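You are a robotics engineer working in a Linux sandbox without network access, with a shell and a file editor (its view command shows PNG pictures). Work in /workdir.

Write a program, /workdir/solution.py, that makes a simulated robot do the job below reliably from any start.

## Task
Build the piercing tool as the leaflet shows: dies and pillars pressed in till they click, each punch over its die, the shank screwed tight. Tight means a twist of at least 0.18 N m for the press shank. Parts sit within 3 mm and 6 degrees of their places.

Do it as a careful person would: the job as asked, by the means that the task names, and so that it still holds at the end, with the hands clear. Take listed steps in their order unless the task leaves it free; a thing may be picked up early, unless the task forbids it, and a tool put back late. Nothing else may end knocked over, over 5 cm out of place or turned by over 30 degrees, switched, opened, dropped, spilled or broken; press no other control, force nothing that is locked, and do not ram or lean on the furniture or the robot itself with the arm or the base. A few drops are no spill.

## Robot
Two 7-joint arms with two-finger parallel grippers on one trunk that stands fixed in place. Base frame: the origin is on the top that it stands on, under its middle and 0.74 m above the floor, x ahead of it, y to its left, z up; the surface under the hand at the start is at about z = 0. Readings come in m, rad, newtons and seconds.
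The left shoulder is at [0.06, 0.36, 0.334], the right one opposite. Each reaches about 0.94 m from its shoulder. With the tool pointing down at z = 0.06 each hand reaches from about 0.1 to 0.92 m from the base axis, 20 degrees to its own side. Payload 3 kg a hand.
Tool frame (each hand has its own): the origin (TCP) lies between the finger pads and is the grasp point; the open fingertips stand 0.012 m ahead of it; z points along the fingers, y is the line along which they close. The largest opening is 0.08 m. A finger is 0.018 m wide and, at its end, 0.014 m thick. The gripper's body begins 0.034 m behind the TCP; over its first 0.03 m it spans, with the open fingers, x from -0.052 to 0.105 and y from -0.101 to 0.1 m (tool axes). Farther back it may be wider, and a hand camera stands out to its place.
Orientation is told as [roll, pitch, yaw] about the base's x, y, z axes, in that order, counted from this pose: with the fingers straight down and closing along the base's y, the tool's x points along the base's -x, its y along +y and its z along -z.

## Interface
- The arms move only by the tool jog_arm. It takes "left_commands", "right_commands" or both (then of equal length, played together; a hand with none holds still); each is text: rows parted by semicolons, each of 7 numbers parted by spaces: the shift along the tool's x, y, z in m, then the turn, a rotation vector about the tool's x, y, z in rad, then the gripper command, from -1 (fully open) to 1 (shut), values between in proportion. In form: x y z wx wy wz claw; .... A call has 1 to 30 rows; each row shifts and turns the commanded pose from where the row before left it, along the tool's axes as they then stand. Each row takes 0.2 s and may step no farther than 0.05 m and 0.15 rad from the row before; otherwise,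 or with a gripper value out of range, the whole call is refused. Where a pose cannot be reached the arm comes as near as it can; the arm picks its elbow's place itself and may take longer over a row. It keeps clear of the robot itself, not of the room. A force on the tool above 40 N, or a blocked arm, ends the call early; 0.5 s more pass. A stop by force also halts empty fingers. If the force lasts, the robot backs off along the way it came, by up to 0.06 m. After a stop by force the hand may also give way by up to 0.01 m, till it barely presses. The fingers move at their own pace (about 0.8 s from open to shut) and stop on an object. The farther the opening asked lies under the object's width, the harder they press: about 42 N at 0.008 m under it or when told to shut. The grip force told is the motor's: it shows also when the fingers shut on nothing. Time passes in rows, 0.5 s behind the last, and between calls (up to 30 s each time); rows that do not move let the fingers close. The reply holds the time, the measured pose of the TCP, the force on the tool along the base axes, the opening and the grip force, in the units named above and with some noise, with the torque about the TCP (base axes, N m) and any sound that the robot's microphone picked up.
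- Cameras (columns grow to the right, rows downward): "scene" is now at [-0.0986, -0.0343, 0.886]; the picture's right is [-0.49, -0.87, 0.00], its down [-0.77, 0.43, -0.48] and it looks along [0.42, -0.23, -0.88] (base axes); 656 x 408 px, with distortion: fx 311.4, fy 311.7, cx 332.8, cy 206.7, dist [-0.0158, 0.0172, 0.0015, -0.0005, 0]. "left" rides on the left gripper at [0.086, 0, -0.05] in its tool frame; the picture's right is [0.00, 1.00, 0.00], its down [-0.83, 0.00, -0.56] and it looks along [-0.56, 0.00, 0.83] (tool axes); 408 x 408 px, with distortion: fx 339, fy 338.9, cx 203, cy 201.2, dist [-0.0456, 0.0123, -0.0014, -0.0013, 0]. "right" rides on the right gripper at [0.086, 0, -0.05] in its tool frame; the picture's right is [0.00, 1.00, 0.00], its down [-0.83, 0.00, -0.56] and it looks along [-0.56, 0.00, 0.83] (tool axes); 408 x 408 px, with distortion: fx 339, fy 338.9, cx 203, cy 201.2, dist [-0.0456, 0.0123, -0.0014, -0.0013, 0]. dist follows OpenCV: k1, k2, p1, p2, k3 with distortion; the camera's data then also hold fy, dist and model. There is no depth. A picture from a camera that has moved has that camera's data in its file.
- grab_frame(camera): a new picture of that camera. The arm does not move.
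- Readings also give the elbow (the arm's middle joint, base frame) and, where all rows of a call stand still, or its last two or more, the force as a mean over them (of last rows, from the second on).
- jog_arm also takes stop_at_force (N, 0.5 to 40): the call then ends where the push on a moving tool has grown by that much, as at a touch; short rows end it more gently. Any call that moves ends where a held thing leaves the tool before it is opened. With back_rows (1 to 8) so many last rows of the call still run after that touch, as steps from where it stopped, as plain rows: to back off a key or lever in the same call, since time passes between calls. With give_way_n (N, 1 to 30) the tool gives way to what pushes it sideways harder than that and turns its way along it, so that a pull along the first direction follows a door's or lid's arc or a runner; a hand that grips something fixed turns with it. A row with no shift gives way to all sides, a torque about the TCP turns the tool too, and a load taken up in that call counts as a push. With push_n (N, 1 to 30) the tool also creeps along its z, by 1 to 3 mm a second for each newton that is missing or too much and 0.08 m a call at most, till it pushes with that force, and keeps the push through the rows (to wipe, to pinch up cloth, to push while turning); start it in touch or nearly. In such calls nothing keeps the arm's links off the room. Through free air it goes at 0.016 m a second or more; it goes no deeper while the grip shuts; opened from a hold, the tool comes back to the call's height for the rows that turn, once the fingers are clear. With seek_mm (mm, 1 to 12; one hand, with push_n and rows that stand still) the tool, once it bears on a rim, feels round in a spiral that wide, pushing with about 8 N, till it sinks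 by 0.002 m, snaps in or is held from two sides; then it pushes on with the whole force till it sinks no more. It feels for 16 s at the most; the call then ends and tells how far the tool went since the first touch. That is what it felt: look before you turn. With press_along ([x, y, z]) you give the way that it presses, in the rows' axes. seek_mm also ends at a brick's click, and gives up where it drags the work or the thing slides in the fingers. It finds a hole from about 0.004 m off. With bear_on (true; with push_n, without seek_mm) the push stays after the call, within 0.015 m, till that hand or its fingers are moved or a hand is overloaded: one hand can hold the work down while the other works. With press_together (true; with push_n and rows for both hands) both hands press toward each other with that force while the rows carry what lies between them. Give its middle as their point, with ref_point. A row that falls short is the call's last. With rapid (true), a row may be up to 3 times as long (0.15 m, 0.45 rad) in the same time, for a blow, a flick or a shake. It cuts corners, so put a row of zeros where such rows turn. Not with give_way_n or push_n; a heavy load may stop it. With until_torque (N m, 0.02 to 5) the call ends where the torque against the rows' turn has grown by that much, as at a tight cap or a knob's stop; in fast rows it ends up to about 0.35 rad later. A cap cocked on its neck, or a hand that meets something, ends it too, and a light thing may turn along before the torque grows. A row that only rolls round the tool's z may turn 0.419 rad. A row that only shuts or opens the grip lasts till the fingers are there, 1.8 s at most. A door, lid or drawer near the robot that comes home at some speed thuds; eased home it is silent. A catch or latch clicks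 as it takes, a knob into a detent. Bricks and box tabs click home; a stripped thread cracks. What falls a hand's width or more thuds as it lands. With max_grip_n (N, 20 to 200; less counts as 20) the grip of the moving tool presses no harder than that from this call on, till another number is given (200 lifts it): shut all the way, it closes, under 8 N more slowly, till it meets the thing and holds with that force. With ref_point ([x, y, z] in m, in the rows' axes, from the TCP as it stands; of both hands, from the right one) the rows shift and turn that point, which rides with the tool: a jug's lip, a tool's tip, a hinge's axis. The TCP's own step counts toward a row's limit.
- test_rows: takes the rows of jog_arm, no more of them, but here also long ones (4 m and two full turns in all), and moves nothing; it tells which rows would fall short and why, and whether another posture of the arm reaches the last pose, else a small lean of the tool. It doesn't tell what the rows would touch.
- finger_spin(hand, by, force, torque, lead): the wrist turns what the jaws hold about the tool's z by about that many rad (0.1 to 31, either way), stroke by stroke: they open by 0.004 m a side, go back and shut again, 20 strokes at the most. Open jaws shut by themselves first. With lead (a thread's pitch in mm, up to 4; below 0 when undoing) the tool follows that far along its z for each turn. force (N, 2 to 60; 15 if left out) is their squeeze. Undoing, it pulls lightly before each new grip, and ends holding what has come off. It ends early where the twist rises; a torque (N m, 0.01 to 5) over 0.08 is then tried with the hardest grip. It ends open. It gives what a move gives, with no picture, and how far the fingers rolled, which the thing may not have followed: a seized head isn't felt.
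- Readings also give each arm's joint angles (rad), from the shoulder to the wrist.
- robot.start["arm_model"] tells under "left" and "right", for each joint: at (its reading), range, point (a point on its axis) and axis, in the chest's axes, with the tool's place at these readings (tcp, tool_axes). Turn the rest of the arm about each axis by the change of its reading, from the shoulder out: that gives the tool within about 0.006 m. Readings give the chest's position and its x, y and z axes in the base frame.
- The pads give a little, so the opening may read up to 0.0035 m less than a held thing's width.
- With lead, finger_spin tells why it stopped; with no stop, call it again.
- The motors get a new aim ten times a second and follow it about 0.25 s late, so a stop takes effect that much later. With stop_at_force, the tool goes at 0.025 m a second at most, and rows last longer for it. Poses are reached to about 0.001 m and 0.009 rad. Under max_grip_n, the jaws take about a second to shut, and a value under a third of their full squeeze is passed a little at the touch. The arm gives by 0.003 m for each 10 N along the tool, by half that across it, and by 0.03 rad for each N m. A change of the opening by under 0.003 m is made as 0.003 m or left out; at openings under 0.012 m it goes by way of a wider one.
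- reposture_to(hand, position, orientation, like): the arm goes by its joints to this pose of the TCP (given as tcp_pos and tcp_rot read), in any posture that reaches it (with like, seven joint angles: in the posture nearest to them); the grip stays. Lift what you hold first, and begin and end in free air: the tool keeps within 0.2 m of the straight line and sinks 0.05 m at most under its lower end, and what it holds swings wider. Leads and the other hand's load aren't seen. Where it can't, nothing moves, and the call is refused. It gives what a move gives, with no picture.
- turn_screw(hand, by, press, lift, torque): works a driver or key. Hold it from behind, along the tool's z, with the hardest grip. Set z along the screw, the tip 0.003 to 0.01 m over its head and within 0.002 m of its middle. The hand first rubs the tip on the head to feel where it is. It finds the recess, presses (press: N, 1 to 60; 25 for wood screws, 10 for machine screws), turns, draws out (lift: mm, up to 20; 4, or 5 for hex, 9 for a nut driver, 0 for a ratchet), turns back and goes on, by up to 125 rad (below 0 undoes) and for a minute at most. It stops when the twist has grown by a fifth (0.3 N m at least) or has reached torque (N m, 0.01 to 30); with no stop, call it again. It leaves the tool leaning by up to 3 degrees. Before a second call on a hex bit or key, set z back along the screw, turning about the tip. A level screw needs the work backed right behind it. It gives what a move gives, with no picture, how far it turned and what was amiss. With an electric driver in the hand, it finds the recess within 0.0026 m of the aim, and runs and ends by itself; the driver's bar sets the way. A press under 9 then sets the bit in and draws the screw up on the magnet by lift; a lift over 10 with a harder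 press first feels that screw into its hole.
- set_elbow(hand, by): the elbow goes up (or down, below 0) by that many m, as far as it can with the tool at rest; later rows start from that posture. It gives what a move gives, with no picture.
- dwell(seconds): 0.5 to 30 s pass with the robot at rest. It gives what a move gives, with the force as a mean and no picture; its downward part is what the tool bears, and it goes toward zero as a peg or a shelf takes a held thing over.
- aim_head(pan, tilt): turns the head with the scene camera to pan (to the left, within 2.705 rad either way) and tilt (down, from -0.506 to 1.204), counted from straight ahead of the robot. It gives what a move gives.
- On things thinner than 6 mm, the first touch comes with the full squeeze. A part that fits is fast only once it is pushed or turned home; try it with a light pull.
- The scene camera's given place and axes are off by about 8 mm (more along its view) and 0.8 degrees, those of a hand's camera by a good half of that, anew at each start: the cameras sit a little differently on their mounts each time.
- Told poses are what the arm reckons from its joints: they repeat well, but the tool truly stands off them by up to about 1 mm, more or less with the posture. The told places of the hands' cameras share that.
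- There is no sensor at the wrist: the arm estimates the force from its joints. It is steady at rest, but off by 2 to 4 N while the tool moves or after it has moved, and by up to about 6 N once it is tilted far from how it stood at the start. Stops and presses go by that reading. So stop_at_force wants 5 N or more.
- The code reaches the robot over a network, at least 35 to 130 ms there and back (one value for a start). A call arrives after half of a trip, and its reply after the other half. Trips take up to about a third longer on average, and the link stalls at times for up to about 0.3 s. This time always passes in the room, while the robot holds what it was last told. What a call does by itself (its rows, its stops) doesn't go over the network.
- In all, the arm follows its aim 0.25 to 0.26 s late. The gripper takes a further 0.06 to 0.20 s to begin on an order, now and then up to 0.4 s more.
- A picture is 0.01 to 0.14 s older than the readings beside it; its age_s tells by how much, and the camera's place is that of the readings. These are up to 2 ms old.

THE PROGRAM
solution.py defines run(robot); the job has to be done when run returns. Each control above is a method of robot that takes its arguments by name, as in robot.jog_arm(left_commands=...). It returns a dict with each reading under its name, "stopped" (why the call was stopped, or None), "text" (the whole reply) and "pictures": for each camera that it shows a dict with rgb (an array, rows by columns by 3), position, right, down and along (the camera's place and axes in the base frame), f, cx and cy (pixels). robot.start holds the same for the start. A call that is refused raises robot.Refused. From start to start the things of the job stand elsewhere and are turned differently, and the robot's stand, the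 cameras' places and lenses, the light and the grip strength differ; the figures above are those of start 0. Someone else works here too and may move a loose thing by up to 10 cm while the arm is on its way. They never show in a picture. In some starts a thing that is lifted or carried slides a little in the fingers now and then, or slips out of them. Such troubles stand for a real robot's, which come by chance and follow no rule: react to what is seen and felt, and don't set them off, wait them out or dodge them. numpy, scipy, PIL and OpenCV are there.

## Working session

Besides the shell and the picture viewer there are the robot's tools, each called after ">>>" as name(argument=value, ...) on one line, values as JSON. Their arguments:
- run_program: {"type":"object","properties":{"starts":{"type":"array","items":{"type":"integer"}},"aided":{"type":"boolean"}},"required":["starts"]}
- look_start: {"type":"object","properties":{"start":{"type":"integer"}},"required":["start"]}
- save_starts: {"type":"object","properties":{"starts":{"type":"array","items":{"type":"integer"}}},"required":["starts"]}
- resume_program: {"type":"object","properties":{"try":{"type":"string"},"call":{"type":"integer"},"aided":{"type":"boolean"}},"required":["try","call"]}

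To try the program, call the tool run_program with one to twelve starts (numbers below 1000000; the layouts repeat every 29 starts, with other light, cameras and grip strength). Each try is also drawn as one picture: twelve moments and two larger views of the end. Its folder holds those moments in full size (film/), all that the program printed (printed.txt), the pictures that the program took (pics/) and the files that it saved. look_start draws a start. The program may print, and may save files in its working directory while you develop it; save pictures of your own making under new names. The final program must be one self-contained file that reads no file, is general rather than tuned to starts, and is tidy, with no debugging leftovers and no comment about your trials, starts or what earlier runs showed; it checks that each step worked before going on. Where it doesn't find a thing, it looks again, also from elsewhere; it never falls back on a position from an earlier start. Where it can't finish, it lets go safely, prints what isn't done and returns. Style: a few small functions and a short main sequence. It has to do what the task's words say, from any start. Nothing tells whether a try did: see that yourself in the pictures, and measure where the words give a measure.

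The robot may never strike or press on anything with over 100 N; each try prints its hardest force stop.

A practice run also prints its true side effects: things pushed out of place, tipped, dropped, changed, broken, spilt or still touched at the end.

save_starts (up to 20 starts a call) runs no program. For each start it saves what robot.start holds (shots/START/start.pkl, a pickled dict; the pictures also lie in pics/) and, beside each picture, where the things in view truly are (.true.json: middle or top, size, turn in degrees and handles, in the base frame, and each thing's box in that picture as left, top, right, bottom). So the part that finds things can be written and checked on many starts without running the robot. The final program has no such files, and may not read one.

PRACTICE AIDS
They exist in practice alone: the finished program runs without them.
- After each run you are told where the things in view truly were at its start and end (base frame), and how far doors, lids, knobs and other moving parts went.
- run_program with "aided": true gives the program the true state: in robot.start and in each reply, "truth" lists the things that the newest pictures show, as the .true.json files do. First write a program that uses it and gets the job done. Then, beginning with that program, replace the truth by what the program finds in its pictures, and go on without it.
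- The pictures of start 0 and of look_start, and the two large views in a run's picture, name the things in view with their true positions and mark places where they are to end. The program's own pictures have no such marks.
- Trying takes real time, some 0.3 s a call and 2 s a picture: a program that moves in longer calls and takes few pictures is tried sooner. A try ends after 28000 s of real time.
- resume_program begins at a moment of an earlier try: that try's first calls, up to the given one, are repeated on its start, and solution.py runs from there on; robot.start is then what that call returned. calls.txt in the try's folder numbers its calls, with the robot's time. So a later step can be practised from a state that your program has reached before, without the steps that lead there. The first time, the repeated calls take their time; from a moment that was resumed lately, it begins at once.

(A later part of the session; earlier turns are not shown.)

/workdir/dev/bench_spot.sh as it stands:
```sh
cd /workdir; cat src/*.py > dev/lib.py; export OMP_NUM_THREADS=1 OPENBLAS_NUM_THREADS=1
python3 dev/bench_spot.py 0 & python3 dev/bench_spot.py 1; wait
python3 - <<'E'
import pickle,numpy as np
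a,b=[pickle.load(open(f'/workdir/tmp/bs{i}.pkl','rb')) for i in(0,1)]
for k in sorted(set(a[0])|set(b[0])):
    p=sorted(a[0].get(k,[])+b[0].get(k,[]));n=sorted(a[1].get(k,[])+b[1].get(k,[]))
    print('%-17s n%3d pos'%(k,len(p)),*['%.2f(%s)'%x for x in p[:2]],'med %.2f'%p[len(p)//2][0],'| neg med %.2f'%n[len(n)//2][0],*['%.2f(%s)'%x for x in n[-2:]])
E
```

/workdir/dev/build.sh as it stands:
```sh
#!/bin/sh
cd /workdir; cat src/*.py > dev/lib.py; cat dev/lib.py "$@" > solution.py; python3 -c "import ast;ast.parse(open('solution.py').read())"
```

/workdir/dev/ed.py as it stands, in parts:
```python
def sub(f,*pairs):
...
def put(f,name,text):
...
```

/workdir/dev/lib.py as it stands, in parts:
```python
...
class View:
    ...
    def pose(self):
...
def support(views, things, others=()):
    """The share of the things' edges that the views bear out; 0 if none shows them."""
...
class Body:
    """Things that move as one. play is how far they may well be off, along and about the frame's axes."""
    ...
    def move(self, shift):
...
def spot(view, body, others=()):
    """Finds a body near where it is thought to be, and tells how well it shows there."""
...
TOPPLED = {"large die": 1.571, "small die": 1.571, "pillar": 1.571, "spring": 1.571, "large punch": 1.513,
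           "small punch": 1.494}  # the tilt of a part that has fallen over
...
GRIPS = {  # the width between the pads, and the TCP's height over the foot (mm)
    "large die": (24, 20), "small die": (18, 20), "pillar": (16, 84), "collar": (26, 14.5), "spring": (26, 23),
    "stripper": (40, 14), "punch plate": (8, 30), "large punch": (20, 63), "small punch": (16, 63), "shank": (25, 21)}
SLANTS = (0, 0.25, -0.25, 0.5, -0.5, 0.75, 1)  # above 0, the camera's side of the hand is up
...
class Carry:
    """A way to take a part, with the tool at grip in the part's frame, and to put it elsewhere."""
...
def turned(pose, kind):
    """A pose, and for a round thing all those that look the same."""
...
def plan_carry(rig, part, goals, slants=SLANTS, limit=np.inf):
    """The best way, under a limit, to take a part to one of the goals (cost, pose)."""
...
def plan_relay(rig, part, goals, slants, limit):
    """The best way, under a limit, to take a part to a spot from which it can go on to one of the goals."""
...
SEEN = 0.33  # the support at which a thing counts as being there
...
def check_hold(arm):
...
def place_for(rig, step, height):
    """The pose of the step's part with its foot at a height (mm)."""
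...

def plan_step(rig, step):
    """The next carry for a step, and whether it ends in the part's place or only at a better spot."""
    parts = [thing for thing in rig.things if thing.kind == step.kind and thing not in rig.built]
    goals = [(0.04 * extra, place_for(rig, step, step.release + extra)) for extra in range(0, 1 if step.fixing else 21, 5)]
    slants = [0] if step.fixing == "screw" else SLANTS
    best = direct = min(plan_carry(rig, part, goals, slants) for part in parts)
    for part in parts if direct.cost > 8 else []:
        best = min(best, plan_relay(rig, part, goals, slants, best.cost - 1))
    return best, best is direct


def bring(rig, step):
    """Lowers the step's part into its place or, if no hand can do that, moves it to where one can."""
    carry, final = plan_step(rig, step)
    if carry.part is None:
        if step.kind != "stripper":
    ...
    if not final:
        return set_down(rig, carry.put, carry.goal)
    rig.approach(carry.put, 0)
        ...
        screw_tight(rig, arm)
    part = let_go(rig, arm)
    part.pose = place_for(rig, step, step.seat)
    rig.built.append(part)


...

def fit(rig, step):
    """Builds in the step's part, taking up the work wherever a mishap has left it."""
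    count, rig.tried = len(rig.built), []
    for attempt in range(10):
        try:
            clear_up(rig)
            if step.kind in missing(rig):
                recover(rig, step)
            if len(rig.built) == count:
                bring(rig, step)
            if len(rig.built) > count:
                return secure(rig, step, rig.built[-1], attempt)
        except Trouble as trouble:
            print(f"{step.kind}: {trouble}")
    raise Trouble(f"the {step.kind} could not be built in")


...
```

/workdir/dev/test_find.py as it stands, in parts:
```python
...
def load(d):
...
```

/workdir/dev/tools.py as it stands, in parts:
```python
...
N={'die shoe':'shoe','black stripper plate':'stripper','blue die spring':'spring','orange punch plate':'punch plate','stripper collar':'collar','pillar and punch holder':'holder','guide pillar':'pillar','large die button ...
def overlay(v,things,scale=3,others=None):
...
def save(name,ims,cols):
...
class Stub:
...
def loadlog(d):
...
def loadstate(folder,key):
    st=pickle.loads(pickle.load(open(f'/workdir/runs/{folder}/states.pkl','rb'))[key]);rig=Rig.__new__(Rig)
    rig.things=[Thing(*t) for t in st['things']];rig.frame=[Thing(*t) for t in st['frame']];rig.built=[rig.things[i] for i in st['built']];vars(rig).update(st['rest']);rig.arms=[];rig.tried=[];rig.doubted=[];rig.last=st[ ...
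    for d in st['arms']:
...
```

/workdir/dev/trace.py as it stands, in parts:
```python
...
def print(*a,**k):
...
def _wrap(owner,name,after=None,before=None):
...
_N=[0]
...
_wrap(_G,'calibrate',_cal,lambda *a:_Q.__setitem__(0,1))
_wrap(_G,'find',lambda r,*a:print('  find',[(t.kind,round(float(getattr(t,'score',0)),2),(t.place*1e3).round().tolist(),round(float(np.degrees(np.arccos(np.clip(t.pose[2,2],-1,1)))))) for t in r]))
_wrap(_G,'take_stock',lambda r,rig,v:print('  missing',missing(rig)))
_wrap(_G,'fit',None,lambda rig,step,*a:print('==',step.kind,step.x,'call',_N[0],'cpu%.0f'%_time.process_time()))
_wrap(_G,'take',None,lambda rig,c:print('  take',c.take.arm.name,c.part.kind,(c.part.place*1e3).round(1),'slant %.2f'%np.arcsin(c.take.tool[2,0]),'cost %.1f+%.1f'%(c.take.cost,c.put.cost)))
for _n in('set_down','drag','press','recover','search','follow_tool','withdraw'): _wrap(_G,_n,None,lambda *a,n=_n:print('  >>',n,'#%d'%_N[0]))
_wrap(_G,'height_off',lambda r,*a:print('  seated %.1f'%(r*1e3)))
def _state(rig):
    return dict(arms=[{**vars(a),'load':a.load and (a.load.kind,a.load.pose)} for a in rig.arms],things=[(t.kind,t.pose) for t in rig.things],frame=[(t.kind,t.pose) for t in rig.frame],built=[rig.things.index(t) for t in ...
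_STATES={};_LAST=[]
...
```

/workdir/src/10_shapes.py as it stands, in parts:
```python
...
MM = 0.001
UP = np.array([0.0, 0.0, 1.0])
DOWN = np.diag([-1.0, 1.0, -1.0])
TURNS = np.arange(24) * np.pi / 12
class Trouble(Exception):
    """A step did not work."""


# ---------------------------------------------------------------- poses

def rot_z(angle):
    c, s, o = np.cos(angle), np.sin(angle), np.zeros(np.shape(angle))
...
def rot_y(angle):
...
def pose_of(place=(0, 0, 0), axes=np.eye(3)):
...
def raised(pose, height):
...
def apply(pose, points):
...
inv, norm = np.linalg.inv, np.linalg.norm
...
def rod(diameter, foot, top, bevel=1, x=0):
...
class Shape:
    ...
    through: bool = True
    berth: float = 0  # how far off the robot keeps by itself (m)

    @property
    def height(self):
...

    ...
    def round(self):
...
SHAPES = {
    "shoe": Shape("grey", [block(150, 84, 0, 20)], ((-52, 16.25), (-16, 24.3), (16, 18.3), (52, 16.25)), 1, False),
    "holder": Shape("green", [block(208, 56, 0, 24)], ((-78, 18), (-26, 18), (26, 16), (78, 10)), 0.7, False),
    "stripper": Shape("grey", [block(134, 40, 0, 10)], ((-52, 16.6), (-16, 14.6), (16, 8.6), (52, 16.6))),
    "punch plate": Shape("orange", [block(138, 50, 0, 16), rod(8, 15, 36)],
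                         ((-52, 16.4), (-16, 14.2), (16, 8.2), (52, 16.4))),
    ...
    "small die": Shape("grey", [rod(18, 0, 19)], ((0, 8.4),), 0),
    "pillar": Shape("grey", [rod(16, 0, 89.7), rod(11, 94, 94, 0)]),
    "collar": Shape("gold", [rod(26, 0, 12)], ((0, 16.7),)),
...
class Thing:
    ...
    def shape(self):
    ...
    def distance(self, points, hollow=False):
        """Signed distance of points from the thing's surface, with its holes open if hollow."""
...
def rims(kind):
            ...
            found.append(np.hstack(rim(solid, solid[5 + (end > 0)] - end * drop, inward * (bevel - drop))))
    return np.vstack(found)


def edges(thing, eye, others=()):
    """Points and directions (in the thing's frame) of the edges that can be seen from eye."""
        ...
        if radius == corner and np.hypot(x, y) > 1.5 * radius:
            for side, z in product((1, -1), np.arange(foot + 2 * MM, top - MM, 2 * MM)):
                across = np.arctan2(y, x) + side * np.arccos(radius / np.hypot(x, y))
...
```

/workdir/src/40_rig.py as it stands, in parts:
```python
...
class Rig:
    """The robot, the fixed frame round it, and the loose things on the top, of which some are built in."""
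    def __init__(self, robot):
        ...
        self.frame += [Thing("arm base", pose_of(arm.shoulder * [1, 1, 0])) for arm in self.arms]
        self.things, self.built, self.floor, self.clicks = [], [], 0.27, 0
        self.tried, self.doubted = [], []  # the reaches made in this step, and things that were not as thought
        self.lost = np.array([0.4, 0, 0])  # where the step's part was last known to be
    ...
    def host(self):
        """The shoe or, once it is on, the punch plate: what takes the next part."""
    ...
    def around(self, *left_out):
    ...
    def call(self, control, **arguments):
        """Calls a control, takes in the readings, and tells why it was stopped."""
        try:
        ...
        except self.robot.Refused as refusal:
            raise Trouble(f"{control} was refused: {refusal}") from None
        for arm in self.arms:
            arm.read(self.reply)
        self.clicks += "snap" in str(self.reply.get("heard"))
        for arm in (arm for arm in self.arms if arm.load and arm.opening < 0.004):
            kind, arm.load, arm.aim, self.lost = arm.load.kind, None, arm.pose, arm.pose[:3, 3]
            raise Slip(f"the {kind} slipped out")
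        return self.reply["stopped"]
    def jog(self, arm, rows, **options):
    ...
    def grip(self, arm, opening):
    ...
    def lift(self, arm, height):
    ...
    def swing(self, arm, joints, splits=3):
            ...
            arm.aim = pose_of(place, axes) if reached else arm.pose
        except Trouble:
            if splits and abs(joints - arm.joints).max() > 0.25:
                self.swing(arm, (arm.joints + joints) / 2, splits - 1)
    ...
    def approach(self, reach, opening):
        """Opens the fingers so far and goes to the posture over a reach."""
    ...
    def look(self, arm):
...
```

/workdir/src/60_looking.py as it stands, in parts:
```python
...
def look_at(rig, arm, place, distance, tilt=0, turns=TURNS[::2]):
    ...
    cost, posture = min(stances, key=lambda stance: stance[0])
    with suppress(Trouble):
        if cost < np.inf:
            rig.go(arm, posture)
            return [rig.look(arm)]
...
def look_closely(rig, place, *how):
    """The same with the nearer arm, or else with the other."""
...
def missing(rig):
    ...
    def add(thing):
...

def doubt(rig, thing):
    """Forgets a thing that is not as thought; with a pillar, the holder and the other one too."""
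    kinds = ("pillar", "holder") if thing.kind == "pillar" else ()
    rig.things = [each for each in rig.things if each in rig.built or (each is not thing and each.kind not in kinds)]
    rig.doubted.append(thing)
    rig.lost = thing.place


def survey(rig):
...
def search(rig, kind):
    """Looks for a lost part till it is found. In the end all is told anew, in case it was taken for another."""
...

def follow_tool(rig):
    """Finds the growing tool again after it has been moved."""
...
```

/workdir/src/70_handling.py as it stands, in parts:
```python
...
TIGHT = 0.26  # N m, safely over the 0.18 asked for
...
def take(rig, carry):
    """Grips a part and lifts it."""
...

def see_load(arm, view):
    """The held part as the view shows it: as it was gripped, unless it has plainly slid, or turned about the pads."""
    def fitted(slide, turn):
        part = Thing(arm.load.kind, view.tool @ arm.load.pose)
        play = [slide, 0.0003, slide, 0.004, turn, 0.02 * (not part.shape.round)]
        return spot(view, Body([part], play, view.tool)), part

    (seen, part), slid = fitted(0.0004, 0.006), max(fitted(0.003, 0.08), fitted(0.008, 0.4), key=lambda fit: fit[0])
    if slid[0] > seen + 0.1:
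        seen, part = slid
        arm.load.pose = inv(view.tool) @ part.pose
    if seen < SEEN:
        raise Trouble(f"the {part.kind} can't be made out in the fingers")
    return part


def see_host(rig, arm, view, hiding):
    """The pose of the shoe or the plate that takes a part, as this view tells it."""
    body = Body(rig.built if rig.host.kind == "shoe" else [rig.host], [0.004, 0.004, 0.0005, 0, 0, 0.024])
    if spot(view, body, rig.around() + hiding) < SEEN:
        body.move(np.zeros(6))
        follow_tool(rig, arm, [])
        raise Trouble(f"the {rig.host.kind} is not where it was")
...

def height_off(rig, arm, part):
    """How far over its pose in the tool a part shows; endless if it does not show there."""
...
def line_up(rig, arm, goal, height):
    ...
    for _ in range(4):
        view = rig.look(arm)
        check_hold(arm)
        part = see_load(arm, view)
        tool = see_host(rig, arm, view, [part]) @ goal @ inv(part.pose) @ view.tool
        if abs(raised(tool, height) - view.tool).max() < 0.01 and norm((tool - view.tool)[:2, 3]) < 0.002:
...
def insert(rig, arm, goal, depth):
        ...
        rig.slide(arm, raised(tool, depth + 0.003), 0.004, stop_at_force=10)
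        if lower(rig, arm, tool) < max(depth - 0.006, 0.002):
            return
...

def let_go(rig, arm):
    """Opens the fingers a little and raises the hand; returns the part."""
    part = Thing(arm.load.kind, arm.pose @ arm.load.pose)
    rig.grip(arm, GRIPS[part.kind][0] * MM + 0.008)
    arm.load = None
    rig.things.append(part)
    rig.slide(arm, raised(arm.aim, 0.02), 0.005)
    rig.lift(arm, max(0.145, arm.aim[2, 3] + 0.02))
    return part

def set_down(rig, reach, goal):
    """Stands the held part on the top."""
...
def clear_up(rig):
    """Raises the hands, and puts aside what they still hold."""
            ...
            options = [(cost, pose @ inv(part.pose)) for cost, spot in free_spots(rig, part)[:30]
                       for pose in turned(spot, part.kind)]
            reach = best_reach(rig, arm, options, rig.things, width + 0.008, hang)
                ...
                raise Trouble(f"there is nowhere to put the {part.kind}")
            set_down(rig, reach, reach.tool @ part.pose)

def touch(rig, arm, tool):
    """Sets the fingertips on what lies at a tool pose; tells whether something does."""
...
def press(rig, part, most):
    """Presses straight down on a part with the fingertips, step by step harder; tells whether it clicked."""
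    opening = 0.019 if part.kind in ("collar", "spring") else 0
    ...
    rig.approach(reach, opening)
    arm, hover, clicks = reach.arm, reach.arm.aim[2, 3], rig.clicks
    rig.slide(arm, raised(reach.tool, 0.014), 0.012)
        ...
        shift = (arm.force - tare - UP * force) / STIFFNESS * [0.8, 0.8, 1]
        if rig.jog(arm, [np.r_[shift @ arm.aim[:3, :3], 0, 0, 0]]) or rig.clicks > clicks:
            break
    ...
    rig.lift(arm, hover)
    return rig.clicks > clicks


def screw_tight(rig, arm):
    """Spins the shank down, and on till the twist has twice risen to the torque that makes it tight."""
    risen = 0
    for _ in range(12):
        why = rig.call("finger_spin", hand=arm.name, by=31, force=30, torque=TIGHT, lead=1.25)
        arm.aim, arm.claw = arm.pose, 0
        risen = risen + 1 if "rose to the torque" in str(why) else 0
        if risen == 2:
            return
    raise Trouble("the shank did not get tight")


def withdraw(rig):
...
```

```bash
cd /workdir/dev && python3 - <<'EOF'
from ed import *
sub('10_shapes.py','''    """A step did not work."""
''','''    """A step did not work."""


class Refusal(Trouble):
    """The robot would not make a move."""
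''')
sub('40_rig.py','raise Slip(','raise Trouble(','raise Trouble(f"{control} was refused','raise Refusal(f"{control} was refused','        except Trouble:\n','        except Refusal:\n',
'''        self.clicks += "snap" in str(self.reply.get("heard"))
''','''        self.fast |= "snap" in str(self.reply.get("heard"))
''','''        self.things, self.built, self.floor, self.clicks = [], [], 0.27, 0
''','''        self.things, self.built, self.floor = [], [], 0.27
        self.fast = False  # whether the step's part has clicked, or got tight
''','"""Calls a control, takes in the readings, and tells why it was stopped."""','"""Calls a control, takes in the readings, checks the hold, and tells why the call was stopped."""')
put('60_looking.py','doubt','''
def doubt(rig, thing):
    """Forgets a thing that is not as thought; if it stands in the holder, that and the other pillar too."""
    base = next((each for each in rig.things if each.kind == "holder" and each.distance(thing.place) < 0), thing)
    rig.things = [each for each in rig.things if each is not base and base.distance(each.place) >= 0]
    rig.doubted.append(thing)
    rig.lost = thing.place
''')
sub('70_handling.py','follow_tool(rig, arm, [])','follow_tool(rig)','def see_host(rig, arm, view, hiding):','def see_host(rig, view, part):','rig.around() + hiding)','rig.around() + [part])','see_host(rig, arm, view, [part])','see_host(rig, view, part)',
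'''        view = rig.look(arm)
        check_hold(arm)
        part = see_load''','''        view = rig.look(arm)
        part = see_load''','max(depth - 0.006, 0.002):','max(depth - 0.006, 0.002) or rig.fast:',
'''        with suppress(Trouble):
            check_hold(arm)
''','','arm, hover, clicks = reach.arm, reach.arm.aim[2, 3], rig.clicks','arm, hover = reach.arm, reach.arm.aim[2, 3]','or rig.clicks > clicks:','or rig.fast:','''    return rig.clicks > clicks
''','','step by step harder; tells whether it clicked.','step by step harder, till it clicks.','turned(spot, part.kind)','turned(part.kind, spot)')
put('70_handling.py','height_off','''
def height_off(rig, kind, seat):
    """How far over its seat (in the host's frame) a part shows from the side; endless if it does not show there."""
    part = Thing(kind, rig.host.pose @ seat)
    across = np.arctan2(*rig.host.pose[1::-1, 0]) + TURNS[[-2, 0, 2, 10, 12, 14]] + rig.dice.uniform(-0.1, 0.1)
    for view in look_closely(rig, part.middle, 0.22, 0.7, across):
        seat, fits = see_host(rig, view, part) @ seat, []
        for height in (0, 0.016, 0.032, 0.048):
            body = Body([Thing(kind, raised(seat, height))], [0.0005, 0.0005, 0.005, 0, 0, 0])
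            fits.append((spot(view, body, rig.around()) - 2 * height, height + body.shift[2]))
        seen, off = max(fits)
        return off if seen > SEEN and off > -0.003 else np.inf
    raise Trouble(f"no camera gets at the {kind}'s place")
''')
put('70_handling.py','let_go','''
def let_go(rig, arm):
    """Opens the fingers a little and raises the hand."""
    width, arm.load, rig.lost = GRIPS[arm.load.kind][0] * MM, None, arm.pose[:3, 3]
    rig.grip(arm, width + 0.008)
    rig.slide(arm, raised(arm.aim, 0.02), 0.005)
    rig.lift(arm, max(0.145, arm.aim[2, 3] + 0.02))
''')
put('70_handling.py','set_down','''
def set_down(rig, reach):
    """Stands the held part on the top, by touch."""
    arm, part = reach.arm, Thing(reach.arm.load.kind, reach.tool @ reach.arm.load.pose)
    rig.approach(reach, 0)
    if rig.slide(arm, raised(reach.tool, 0.016), 0.012, stop_at_force=8):
        rig.slide(arm, raised(reach.tool, -0.003), 0.001, stop_at_force=6)
    let_go(rig, arm)
    rig.things.append(part)
''')
sub('70_handling.py','set_down(rig, reach, reach.tool @ part.pose)','set_down(rig, reach)')
put('70_handling.py','screw_tight','''
def screw_tight(rig, arm):
    """Spins the shank down, and on till the twist has twice risen to the torque that makes it tight."""
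    risen = 0
    for _ in range(12):
        why = rig.call("finger_spin", hand=arm.name, by=31, force=30, torque=TIGHT, lead=1.25)
        arm.aim, arm.claw = arm.pose, 0
        risen = risen + 1 if "rose to the torque" in str(why) else 0
        if risen == 2:
            rig.fast = True
            break
''')
put('80_job.py','plan_step','''
def plan_step(rig, step):
    """The next carry for a step, and whether it ends in the part's place or only at a better spot."""
    parts = [thing for thing in rig.things if thing.kind == step.kind and thing not in rig.built]
    goals = [(0.04 * extra, place_for(rig, step, step.release + extra)) for extra in range(0, 1 if step.fixing else 21, 5)]
    slants = [0] if step.fixing == "screw" else SLANTS
    best = direct = min(Carry() if part.lying else plan_carry(rig, part, goals, slants) for part in parts)
    for part in parts if direct.cost > 8 else []:
        best = min(best, plan_relay(rig, part, goals, slants, best.cost - 1))
    return best, best is direct
''')
sub('80_job.py','return set_down(rig, carry.put, carry.goal)','return set_down(rig, carry.put)','''    part = let_go(rig, arm)
    part.pose = place_for(rig, step, step.seat)
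    rig.built.append(part)
''','''    let_go(rig, arm)
''')
put('80_job.py','recover','')
put('80_job.py','secure','''
def secure(rig, step, attempt):
    """Looks for a part that has left the fingers, in its place or else all round, and tells whether it is home."""
    seat = place_for(rig, step, step.seat)
    nearby = norm((rig.lost - seat[:3, 3])[:2]) < 0.06
    off = height_off(rig, step.kind, inv(rig.host.pose) @ seat) if nearby else np.inf
    part = Thing(step.kind, place_for(rig, step, step.seat + min(off / MM, 100)))
    if off == np.inf:
        search(rig, step.kind)
    elif step.fixing == "press" and not rig.fast:
        press(rig, part, min(45 + 10 * attempt, 85))
    elif off > 0.0025:
        press(rig, part, 15)
    else:
        return rig.fast or not step.fixing
    return False
''')
put('80_job.py','fit','''
def fit(rig, step):
    """Builds in the step's part, taking up the work wherever a mishap has left it."""
    rig.tried, rig.fast = [], False
    for attempt in range(16):
        try:
            clear_up(rig)
            if step.kind not in missing(rig):
                bring(rig, step)
            elif secure(rig, step, attempt):
                rig.built.append(Thing(step.kind, place_for(rig, step, step.seat)))
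                return rig.things.append(rig.built[-1])
        except Trouble as trouble:
            print(f"{step.kind}: {trouble}")
    raise Trouble(f"the {step.kind} could not be built in")
''')
sub('/workdir/dev/trace.py',"'press','recover','search'","'press','inspect','search'","'tried','doubted')","'tried','doubted','dice')","rig.tried=[];rig.doubted=[]","rig.tried=[];rig.doubted=[];rig.dice=np.random.default_rng(0)","lambda r,rig,v:print('  missing'","lambda r,rig,v,**k:print('  missing'","lambda r,*a:print('  find'","lambda r,*a,**k:r and print('  find'")
sub('/workdir/dev/tools.py',"rig.tried=[];rig.doubted=[]","rig.tried=[];rig.doubted=[];rig.dice=np.random.default_rng(0)")
EOF
cd ..; sh dev/build.sh dev/trace.py; python3 -m pyflakes dev/lib.py 2>&1 | head
cat > dev/bench_load.py <<'EOF'
"see_load with the part believed higher than it is / turned"
from tools import *
from collections import defaultdict
RUNS=['020_start47','020_start13','020_start25','020_start28','018_start37','018_start30','019_start27','019_start6']
dice=np.random.default_rng(1);res=defaultdict(list)
for d in RUNS[int(sys.argv[1])::2]:
    L=loadlog(d);seen=defaultdict(int)
    for i,e in enumerate(L):
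        if not e['load'] or not e['S'] or abs(e['S'][0].pose[2,2])<.9: continue
        k,P=e['load'];seen[k]+=1
        if seen[k]>4: continue
        v=e['v'];W=e['tool']@P;mid=apply(W,UP*SHAPES[k].height/2)
        c=[t for t in e['truth'] if N.get(t['name'])==k]
        if not c: continue
        t=min(c,key=lambda t:norm(np.array(t['centre'])-mid));real=np.array(t['centre'])-mid
        for slide,turn in ((0,0),(.004,0),(.012,0),(.005,.12*dice.choice([-1,1]))):
            if slide and (norm(real)>.002 or t['tilt']>1): continue
            arm=Stub(load=Thing(k,pose_of(axes=rot_y(turn))@inv(e['tool'])@raised(W,slide)))
            try: p=see_load(arm,v)
            except Trouble: res[k,slide].append((99,99,99,d[9:]+':%d'%i));continue
            if norm(real)>.002 or t['tilt']>1: print(d,i,k,'real',(real*1e3).round(1),t['tilt'],'err',((p.middle-t['centre'])*1e3).round(1),'tilt %.1f'%np.degrees(np.arccos(min(1,p.pose[2,2]))));continue
            err=(p.place-W[:3,3])*1e3
            res[k,slide].append((norm(err[:2]),abs(err[2]),np.degrees(np.arccos(min(1,p.pose[:3,2]@W[:3,2]))),d[9:]+':%d'%i))
pickle.dump(dict(res),open(f'/workdir/tmp/bl{sys.argv[1]}.pkl','wb'))
EOF
cat > dev/bench_load.sh <<'EOF'
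cd /workdir; cat src/*.py > dev/lib.py; export OMP_NUM_THREADS=1 OPENBLAS_NUM_THREADS=1
python3 dev/bench_load.py 0 & python3 dev/bench_load.py 1; wait
python3 - <<'E'
import pickle,numpy as np
a,b=[pickle.load(open(f'/workdir/tmp/bl{i}.pkl','rb')) for i in(0,1)]
print('lateral/axial/tilt: median(max)')
for k in sorted({k[0] for k in set(a)|set(b)}):
    o='%-12s'%k
    for s in(0,.004,.012,.005):
        r=np.array([x[:3] for x in a.get((k,s),[])+b.get((k,s),[])]);o+=' | '+' '.join('%.1f(%.1f)'%(np.median(c),c.max()) for c in r.T)
    print(o,len(r))
E
EOF
time sh dev/bench_load.sh
```

```text
python3.13: No module named pyflakes
020_start25 20 large die real [-1.9 -0.7 -3.2] 1 err [ 0.   0.2 -1. ] tilt 0.9
020_start25 27 small die real [-1.3 -0.2 -0.8] 179 err [-2.6 -0.8 -1.9] tilt 4.5
020_start25 28 small die real [-1.9 -0.  -1.1] 179 err [ 2.2 -0.  -0.2] tilt 3.0
020_start25 29 small die real [-2.2 -0.7 -0.2] 176 err [2.2 0.6 0.1] tilt 0.1
020_start25 36 pillar real [-7.1 -1.7 -1.2] 9 err [-1.2 -0.3 -0.7] tilt 8.8
020_start13 34 pillar real [  0.    1.3 -14. ] 1 err [ 0.1 -0.6 13.8] tilt 1.0
020_start13 35 pillar real [  0.3   1.2 -14.3] 1 err [-0.3 -0.4 13.7] tilt 0.5
020_start13 36 pillar real [ -0.9   0.7 -14.5] 1 err [ 0.5  0.  13.3] tilt 0.4
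020_start13 37 pillar real [ -0.7   0.5 -14.2] 1 err [ 0.2 -0.1 13.1] tilt 0.2
020_start28 39 pillar real [-0.2 -0.2 -1.8] 2 err [0.1 0.2 1.9] tilt 0.2
020_start28 58 spring real [-0.1 -0.4 -2.3] 1 err [-0.4  2.  -1.2] tilt 1.0
lateral/axial/tilt: median(max)
collar       | 0.4(0.8) 0.1(0.6) 0.1(0.2) | 1.3(2.9) 0.5(1.9) 0.7(7.0) | 1.3(3.5) 0.9(12.1) 0.8(4.4) | 1.4(3.3) 0.6(1.1) 0.6(7.0) 15
large die    | 0.3(0.6) 0.1(0.4) 0.1(0.4) | 0.3(3.7) 0.2(2.1) 0.2(2.2) | 0.4(4.0) 0.6(1.6) 0.3(3.4) | 0.4(0.7) 0.2(0.6) 0.2(5.0) 13
large punch  | 0.8(1.7) 0.3(0.4) 0.5(0.8) | 1.0(2.4) 0.3(1.4) 0.7(1.8) | 0.9(2.4) 0.3(10.7) 0.6(1.6) | 1.0(2.4) 0.3(0.5) 0.6(1.2) 10
pillar       | 0.4(1.0) 0.3(1.1) 0.3(1.1) | 0.6(2.5) 1.4(4.3) 0.3(3.9) | 0.2(0.7) 11.9(12.0) 0.1(0.3) | 0.6(8.7) 0.5(5.8) 0.5(6.5) 22
punch plate  | 0.3(0.5) 0.1(0.3) 0.4(0.4) | 0.3(0.7) 0.1(0.4) 0.5(0.5) | 0.3(0.7) 0.1(0.4) 0.5(0.6) | 0.3(0.7) 0.1(0.4) 0.5(0.6) 8
shank        | 0.5(0.9) 0.3(0.4) 0.3(0.4) | 0.8(1.1) 0.4(0.7) 0.5(1.1) | 0.8(1.1) 0.4(0.9) 0.3(0.8) | 0.8(1.0) 0.4(0.8) 0.5(1.0) 12
small die    | 0.2(1.4) 0.2(1.4) 0.1(3.2) | 0.3(1.4) 0.3(1.4) 0.2(3.1) | 0.4(3.6) 0.4(18.1) 0.1(5.3) | 0.3(1.5) 0.3(1.4) 0.2(3.2) 12
small punch  | 0.6(1.1) 0.3(0.4) 0.4(0.6) | 1.2(3.7) 0.5(3.1) 1.1(3.5) | 1.3(5.4) 3.7(10.4) 2.0(4.9) | 1.5(5.6) 0.3(2.9) 1.2(5.0) 10
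spring       | 0.3(0.5) 0.3(0.5) 0.1(0.2) | 1.0(2.0) 1.3(4.0) 1.4(11.2) | 0.6(2.7) 11.1(12.7) 0.1(12.0) | 1.5(4.7) 2.3(5.1) 6.9(14.8) 14
stripper     | 0.1(0.2) 0.4(0.6) 0.2(0.3) | 0.1(10.9) 0.5(8.7) 0.3(6.8) | 0.1(99.0) 0.6(99.0) 0.3(99.0) | 0.1(2.7) 0.4(6.6) 0.2(13.2) 7
real	1m43.147s
user	2m50.622s
sys	0m5.782s
```

```bash
cd /workdir/dev && grep -E "take" ../runs/020_start13/trace.txt | head -4; python3 - <<'EOF'
from ed import *
sub('20_vision.py','np.arange(foot + 2 * MM, top - MM, 2 * MM)','np.arange(foot + 2 * MM, top - MM, max(2 * MM, (top - foot) / 18))')
put('70_handling.py','see_load','''
def see_load(arm, view):
    """The held part as the view shows it: as it was gripped, unless it has plainly slid down, or any other way."""
    fits = []
    for across, along, turn, handicap in ((0.0004, 0.0004, 0.006, 0), (0.0006, 0.008, 0.015, 0.05),
                                          (0.003, 0.003, 0.08, 0.1), (0.005, 0.008, 0.2, 0.12)):
        part = Thing(arm.load.kind, view.tool @ arm.load.pose)
        play = [across, 0.0003, along, 0.004, turn, 0.02 * part.headed]
        level = view.tool @ pose_of(axes=rot_y(np.arcsin(view.tool[2, 0])))
        fits.append((spot(view, Body([part], play, level)) - handicap, handicap, part))
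    seen, slid, part = max(fits, key=lambda fit: fit[0])
    if seen + slid < SEEN:
        raise Trouble(f"the {part.kind} can't be made out in the fingers")
    if slid:
        arm.load.pose = inv(view.tool) @ part.pose
    return part
''')
EOF
python3 - <<'EOF'
import sys;sys.path[:0]=['/workdir/dev']
from tools import *
T=pose_of(axes=rot_y(.5)@DOWN);print(T[2,0],(T@pose_of(axes=rot_y(np.arcsin(T[2,0]))))[:3,:3],(T@pose_of(axes=rot_y(-np.arcsin(T[2,0]))))[:3,:3])
EOF
```

```text
  take left large die [472.3 520.3   0. ] slant -0.50 cost 2.8+1.6
  take left small die [472.1 415.9   0. ] slant -0.50 cost 2.9+2.5
  take right pillar [528.  372.2   5. ] slant -0.50 cost 2.7+0.1
  take right pillar [160. 200.   0.] slant -0.25 cost 1.7+1.3
0.479425538604203 [[-0.5403  0.     -0.8415]
 [ 0.      1.      0.    ]
 [ 0.8415  0.     -0.5403]] [[-1.  0. -0.]
 [ 0.  1.  0.]
 [-0.  0. -1.]]Traceback (most recent call last):
  File "<stdin>", line 2, in <module>
  File "/workdir/dev/ed.py", line 4, in sub
    assert s.count(a)==1,(f,s.count(a),a)
           ^^^^^^^^^^^^^
AssertionError: ('/workdir/src/20_vision.py', 0, 'np.arange(foot + 2 * MM, top - MM, 2 * MM)')
```

```bash
cd /workdir/dev && python3 - <<'EOF'
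from ed import *
sub('10_shapes.py','np.arange(foot + 2 * MM, top - MM, 2 * MM)','np.arange(foot + 2 * MM, top - MM, max(2 * MM, (top - foot) / 18))')
put('70_handling.py','see_load','''
def see_load(arm, view):
    """The held part as the view shows it: as it was gripped, unless it has plainly slid down, or any other way."""
    fits, level = [], view.tool @ pose_of(axes=rot_y(-np.arcsin(view.tool[2, 0])))
    for across, down, turn, handicap in ((0.0004, 0.0004, 0.006, 0), (0.0006, 0.008, 0.015, 0.05),
                                         (0.003, 0.003, 0.08, 0.1), (0.005, 0.008, 0.2, 0.12)):
        part = Thing(arm.load.kind, view.tool @ arm.load.pose)
        seen = spot(view, Body([part], [across, 0.0003, down, 0.004, turn, 0.02 * part.headed], level))
        fits.append((seen - handicap, handicap, part))
    seen, handicap, part = max(fits, key=lambda fit: fit[0])
    if seen + handicap < SEEN:
        raise Trouble(f"the {part.kind} can't be made out in the fingers")
    if handicap:
        arm.load.pose = inv(view.tool) @ part.pose
    return part
''')
EOF
sh bench_load.sh
```

```text
020_start25 20 large die real [-1.9 -0.7 -3.2] 1 err [ 0.4  0.3 -0.9] tilt 0.8
020_start25 27 small die real [-1.3 -0.2 -0.8] 179 err [ 1.4  0.1 -0.3] tilt 0.7
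020_start25 28 small die real [-1.9 -0.  -1.1] 179 err [ 2.2 -0.2 -0.1] tilt 1.9
020_start25 29 small die real [-2.2 -0.7 -0.2] 176 err [2.2 0.7 0.1] tilt 0.1
020_start25 36 pillar real [-7.1 -1.7 -1.2] 9 err [-4.5 -1.  -0.2] tilt 3.6
020_start13 34 pillar real [  0.    1.3 -14. ] 1 err [ 0.1 -0.6 13.7] tilt 0.9
020_start13 35 pillar real [  0.3   1.2 -14.3] 1 err [-1.   0.  16.2] tilt 0.7
020_start13 36 pillar real [ -0.9   0.7 -14.5] 1 err [ 0.1  0.2 15.8] tilt 1.0
020_start13 37 pillar real [ -0.7   0.5 -14.2] 1 err [-0.  -0.  15.7] tilt 1.0
020_start28 39 pillar real [-0.2 -0.2 -1.8] 2 err [-0.   0.   1.5] tilt 0.3
020_start28 58 spring real [-0.1 -0.4 -2.3] 1 err [-0.2  1.1 -0.5] tilt 0.3
lateral/axial/tilt: median(max)
collar       | 0.4(0.8) 0.1(0.6) 0.1(0.2) | 0.8(3.2) 0.3(1.0) 0.4(7.0) | 0.8(1.2) 0.3(12.1) 0.1(0.7) | 1.5(3.4) 0.7(1.1) 0.6(3.1) 15
large die    | 0.3(1.2) 0.1(0.4) 0.1(0.4) | 0.3(0.8) 0.2(0.6) 0.2(1.7) | 0.3(0.6) 0.1(0.6) 0.2(1.6) | 0.4(3.5) 0.2(1.0) 0.3(2.1) 13
large punch  | 0.8(1.6) 0.3(0.4) 0.5(0.8) | 0.9(2.2) 0.3(0.4) 0.7(1.2) | 0.9(2.1) 0.3(0.4) 0.7(1.3) | 1.0(2.3) 0.3(2.1) 0.7(2.4) 10
pillar       | 0.3(1.0) 0.3(1.2) 0.2(0.9) | 0.6(3.8) 0.6(4.3) 0.5(4.4) | 0.2(3.2) 11.9(12.1) 0.1(4.7) | 0.7(10.4) 0.6(10.4) 0.4(7.5) 22
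punch plate  | 0.3(0.5) 0.1(0.3) 0.4(0.5) | 0.3(0.6) 0.1(0.4) 0.5(0.5) | 0.3(0.5) 0.1(0.4) 0.5(0.6) | 0.4(0.6) 0.1(0.4) 0.5(0.5) 8
shank        | 0.6(0.9) 0.3(0.4) 0.3(0.4) | 0.7(1.0) 0.3(0.6) 0.4(0.6) | 0.7(1.0) 0.3(0.6) 0.4(0.7) | 0.7(1.0) 0.4(2.3) 0.5(5.9) 12
small die    | 0.2(1.4) 0.2(1.4) 0.1(3.2) | 0.3(1.4) 0.3(1.4) 0.2(3.2) | 0.3(0.6) 0.3(1.4) 0.2(2.6) | 0.3(1.3) 0.3(1.4) 0.2(3.2) 12
small punch  | 0.6(1.0) 0.3(0.4) 0.4(0.6) | 0.7(2.0) 0.3(1.6) 0.8(1.0) | 0.8(1.7) 1.4(10.4) 0.6(1.5) | 1.9(6.1) 0.4(2.8) 1.9(5.7) 10
spring       | 0.3(0.5) 0.3(0.5) 0.1(0.3) | 0.6(2.9) 1.3(4.0) 0.3(7.3) | 0.5(2.7) 11.0(12.7) 0.1(5.3) | 1.9(3.7) 1.3(4.2) 7.0(11.4) 14
stripper     | 0.1(0.2) 0.4(0.6) 0.2(0.3) | 0.1(0.2) 0.4(0.6) 0.2(0.3) | 0.1(0.2) 0.4(12.2) 0.2(0.3) | 0.1(2.7) 0.6(8.5) 0.3(13.2) 7
```

```bash
cd /workdir && cat > tmp/a2.py <<'EOF'
import sys,re;sys.path[:0]=['dev']
from tools import *
ims=[]
for d,i in (('020_start13',34),('020_start13',35),('020_start25',36),('020_start28',39)):
    L=loadlog(d);e=L[i];v=e['v'];k,P=e['load'];W=e['tool']@P
    ims.append(overlay(v,[Thing(k,W)],2)[:,200:620])
    print(d,i,[round(float(support([v],[Thing(k,raised(W,-h*MM))])),2) for h in range(-2,20,2)])
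save('tmp/o.png',ims,4)
EOF
python3 tmp/a2.py
```

```text
020_start13 34 [0.16, 0.42, 0.21, 0.25, 0.29, 0.34, 0.16, 0.14, 0.18, 0.2, 0.12]
020_start13 35 [0.5, 0.22, 0.47, 0.31, 0.28, 0.16, 0.25, 0.36, 0.32, 0.26, 0.21]
020_start25 36 [0.18, 0.21, 0.26, 0.1, 0.18, 0.08, 0.09, 0.13, 0.15, 0.13, 0.11]
020_start28 39 [0.48, 0.63, 0.31, 0.29, 0.27, 0.3, 0.22, 0.2, 0.23, 0.2, 0.21]
```

View /workdir/tmp/o.png

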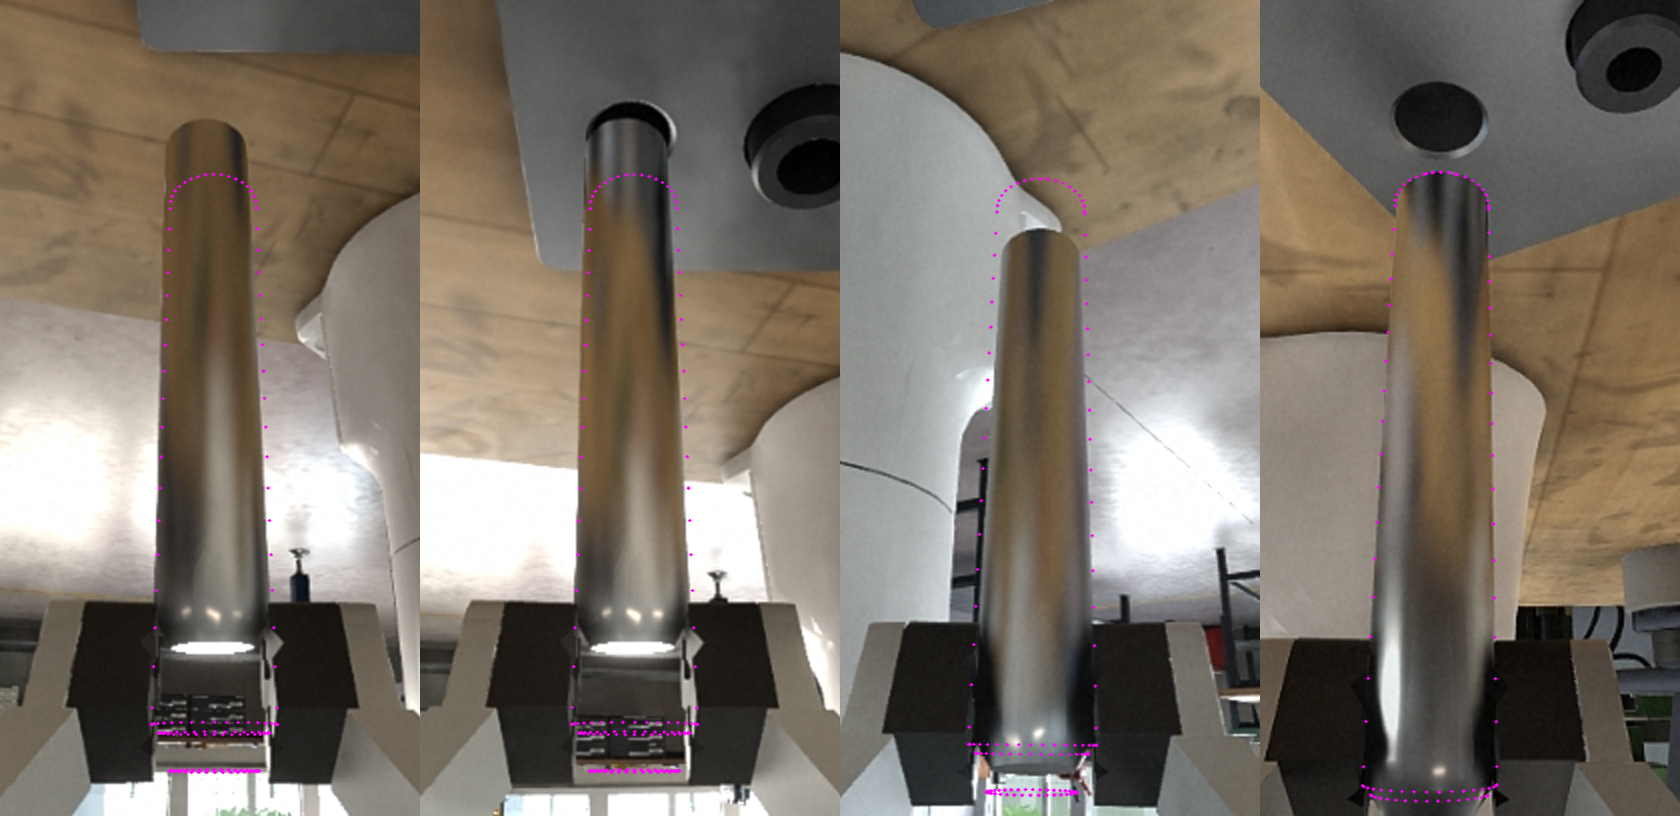

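```bash
cd /workdir/dev && python3 - <<'EOF'
from ed import *
sub('10_shapes.py','''    berth: float = 0  # how far off the robot keeps by itself (m)
''','''    berth: float = 0  # how far off the robot keeps by itself (m)
    smooth: tuple = (0, 0)  # the heights between which it shows no edge
''','''[rod(16, 0, 89.7), rod(11, 94, 94, 0)]),''','''[rod(16, 0, 89.7), rod(11, 94, 94, 0)], smooth=(80, 93)),''',
'''    return np.vstack(found)


def edges''','''    found = np.unique(np.vstack(found), axis=0)
    return found[(found[:, 2] <= shape.smooth[0] * MM) | (found[:, 2] >= shape.smooth[1] * MM)]


def edges''')
EOF
sh bench_load.sh | grep pillar; sh bench_spot.sh | grep -E "pillar|shoe"
```

```text
020_start25 36 pillar real [-7.1 -1.7 -1.2] 9 err [-2.3 -0.6  0. ] tilt 6.3
020_start13 34 pillar real [  0.    1.3 -14. ] 1 err [ 0.5 -0.6  0.5] tilt 1.2
020_start13 35 pillar real [  0.3   1.2 -14.3] 1 err [-0.1 -0.5 13.7] tilt 0.4
020_start13 36 pillar real [ -0.9   0.7 -14.5] 1 err [ 0.4 -0.1  0.1] tilt 0.9
020_start13 37 pillar real [ -0.7   0.5 -14.2] 1 err [-0.1 -0.  -0.1] tilt 1.1
020_start28 39 pillar real [-0.2 -0.2 -1.8] 2 err [0.  0.1 1.7] tilt 0.2
pillar       | 0.3(1.0) 0.2(1.2) 0.2(0.8) | 0.5(2.1) 0.4(4.1) 0.3(0.9) | 0.3(1.2) 0.5(12.1) 0.2(2.2) | 0.5(9.4) 0.6(12.6) 0.6(6.6) 22
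host shoe         n 46 pos 0.45(30:52) 0.49(27:54) med 0.67 | neg med 0.11 0.32(37:20) 0.32(37:66)
pillar            n 32 pos 0.44(13:47) 0.50(13:46) med 0.72 | neg med 0.20 0.43(6:26) 0.46(25:35)
```

```bash
cd /workdir
cat > dev/exp_inject.py <<'EOF'
_DONE=set()
def _drop(r,rig,carry):
    arm=carry.take.arm;k=arm.load.kind
    if k not in TOPPLED or len(rig.built) in _DONE: return
    _DONE.add(len(rig.built));print('DROP',k);dice=np.random.default_rng(_N[0]);up=arm.aim
    rig.slide(arm,raised(up,-.03*(k!='pillar'))@pose_of(axes=rot_y(-(.8 if 'die' in k or k=='spring' else .2)*(1 if up[2,0]<.3 else -1))))
    arm.claw=-1;rig.jog(arm,[np.r_[dice.normal(0,.01,2),0,0,0,0]]*3);arm.aim=arm.pose;rig.slide(arm,up);rig.grip(arm,0)
_wrap(_G,'take',_drop)
EOF
sh dev/build.sh dev/trace.py dev/exp_inject.py; python3 dev/plan_all.py 3 10 2>&1 | tail
```

```text
 3 r2/pr1 l4//pr0 r4//pr4/ l3/pr0 r4/ r3/ r8/ r4/ r8// r2 r2 r1 l6 62s
10 l3/pl0 r7//pl0 l1pl0 l4//pl0 l1 r2 r3 l1 r2 l1 l1 l1 l1 23s
```

>>> run_program(starts=[3,10], aided=true)

```text
start 3: the program ran to its end; ended at 661 s after 371 calls; force stops 0; side effects: none; picture: runs/022_start3/film.png
truly, at the start (base frame, m): die shoe middle [0.262, 0.314, 0.01], turned -52.0 degrees; stripper collar middle [0.381, 0.117, 0.006], turned 120.0 degrees; blue die spring middle [0.117, 0.007, 0.014], turned -66.0 degrees; stripper collar middle [0.171, -0.046, 0.006], turned -26.0 degrees; blue die spring middle [0.376, 0.182, 0.014], turned -127.0 degrees; large piercing punch middle [0.468, 0.212, 0.031], turned 31.0 degrees; small piercing punch middle [0.224, 0.101, 0.031], turned 180.0 degrees; black stripper plate middle [0.221, 0.197, 0.005], turned -33.0 degrees; orange punch plate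 middle [0.271, 0.022, 0.018], turned 43.0 degrees; guide pillar middle [0.572, 0.418, 0.052], turned -136.0 degrees; guide pillar middle [0.535, 0.382, 0.052], turned -136.0 degrees; large die button middle [0.41, 0.263, 0.01], turned 53.0 degrees; small die button middle [0.384, 0.453, 0.01], turned -167.0 degrees; press shank middle [0.696, 0.344, 0.018], turned 62.0 degrees; piercing tool leaflet middle [0.485, -0.009, 0.133], turned -126.0 degrees; pillar and punch holder middle [0.516, 0.364, 0.012], turned -136.0 degrees
truly, at the end (base frame, m): die shoe middle [0.262, 0.314, 0.01], turned -52.0 degrees; stripper collar middle [0.381, 0.117, 0.006], turned 120.0 degrees; blue die spring middle [0.117, 0.007, 0.014], turned -66.0 degrees; stripper collar middle [0.171, -0.046, 0.006], turned -26.0 degrees; blue die spring middle [0.376, 0.182, 0.014], turned -127.0 degrees; large piercing punch middle [0.468, 0.212, 0.031], turned 31.0 degrees; small piercing punch middle [0.224, 0.101, 0.031], turned 180.0 degrees; black stripper plate middle [0.221, 0.197, 0.005], turned -33.0 degrees; orange punch plate middle [0.271, 0.022, 0.018], turned 43.0 degrees; guide pillar middle [0.573, 0.419, 0.052], turned -137.0 degrees; guide pillar middle [0.535, 0.383, 0.052], turned -137.0 degrees; large die button middle [0.252, 0.326, 0.019], turned -37.0 degrees; small die button middle [0.376, 0.458, 0.013], turned -157.0 degrees; press shank middle [0.696, 0.344, 0.018], turned 62.0 degrees

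start 10: the program ran to its end; ended at 764 s after 436 calls; force stops 0; side effects: none; picture: runs/022_start10/film.png
truly, at the start (base frame, m): die shoe middle [0.332, -0.233, 0.01], turned -45.0 degrees; stripper collar middle [0.592, -0.322, 0.006], turned 83.0 degrees; blue die spring middle [0.249, -0.283, 0.014], turned 173.0 degrees; stripper collar middle [0.415, -0.334, 0.006], turned -55.0 degrees; blue die spring middle [0.469, -0.429, 0.014], turned 19.0 degrees; large piercing punch middle [0.365, -0.353, 0.031], turned -16.0 degrees; small piercing punch middle [0.355, -0.07, 0.031], turned 1.0 degrees; black stripper plate middle [0.573, -0.467, 0.005], turned -165.0 degrees; orange punch plate middle [0.479, -0.219, 0.018], turned -54.0 degrees; guide pillar middle [0.134, -0.043, 0.052], turned -58.0 degrees; guide pillar middle [0.161, -0.087, 0.052], turned -58.0 degrees; large die button middle [0.255, 0.053, 0.01], turned -51.0 degrees; small die button middle [0.083, 0.064, 0.01], turned -25.0 degrees; press shank middle [0.37, -0.138, 0.018], turned -41.0 degrees; piercing tool leaflet middle [0.563, -0.042, 0.133], turned -44.0 degrees; reducer leaflet middle [0.605, 0.323, 0.133], turned 135.0 degrees
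truly, at the end (base frame, m): die shoe middle [0.332, -0.233, 0.01], turned -45.0 degrees; stripper collar middle [0.592, -0.322, 0.006], turned 83.0 degrees; blue die spring middle [0.249, -0.283, 0.014], turned 173.0 degrees; stripper collar middle [0.415, -0.334, 0.006], turned -55.0 degrees; blue die spring middle [0.469, -0.429, 0.014], turned 19.0 degrees; large piercing punch middle [0.365, -0.353, 0.031], turned -16.0 degrees; small piercing punch middle [0.355, -0.07, 0.031], turned 1.0 degrees; black stripper plate middle [0.573, -0.467, 0.005], turned -165.0 degrees; orange punch plate middle [0.479, -0.219, 0.018], turned -54.0 degrees; guide pillar middle [0.134, -0.043, 0.052], turned -58.0 degrees; guide pillar middle [0.339, 0.011, 0.008], turned -164.0 degrees; large die button middle [0.321, -0.222, 0.019], turned -37.0 degrees; small die button middle [0.344, -0.245, 0.019], turned -57.0 degrees; press shank middle [0.37, -0.138, 0.018], turned -41.0 degrees
```

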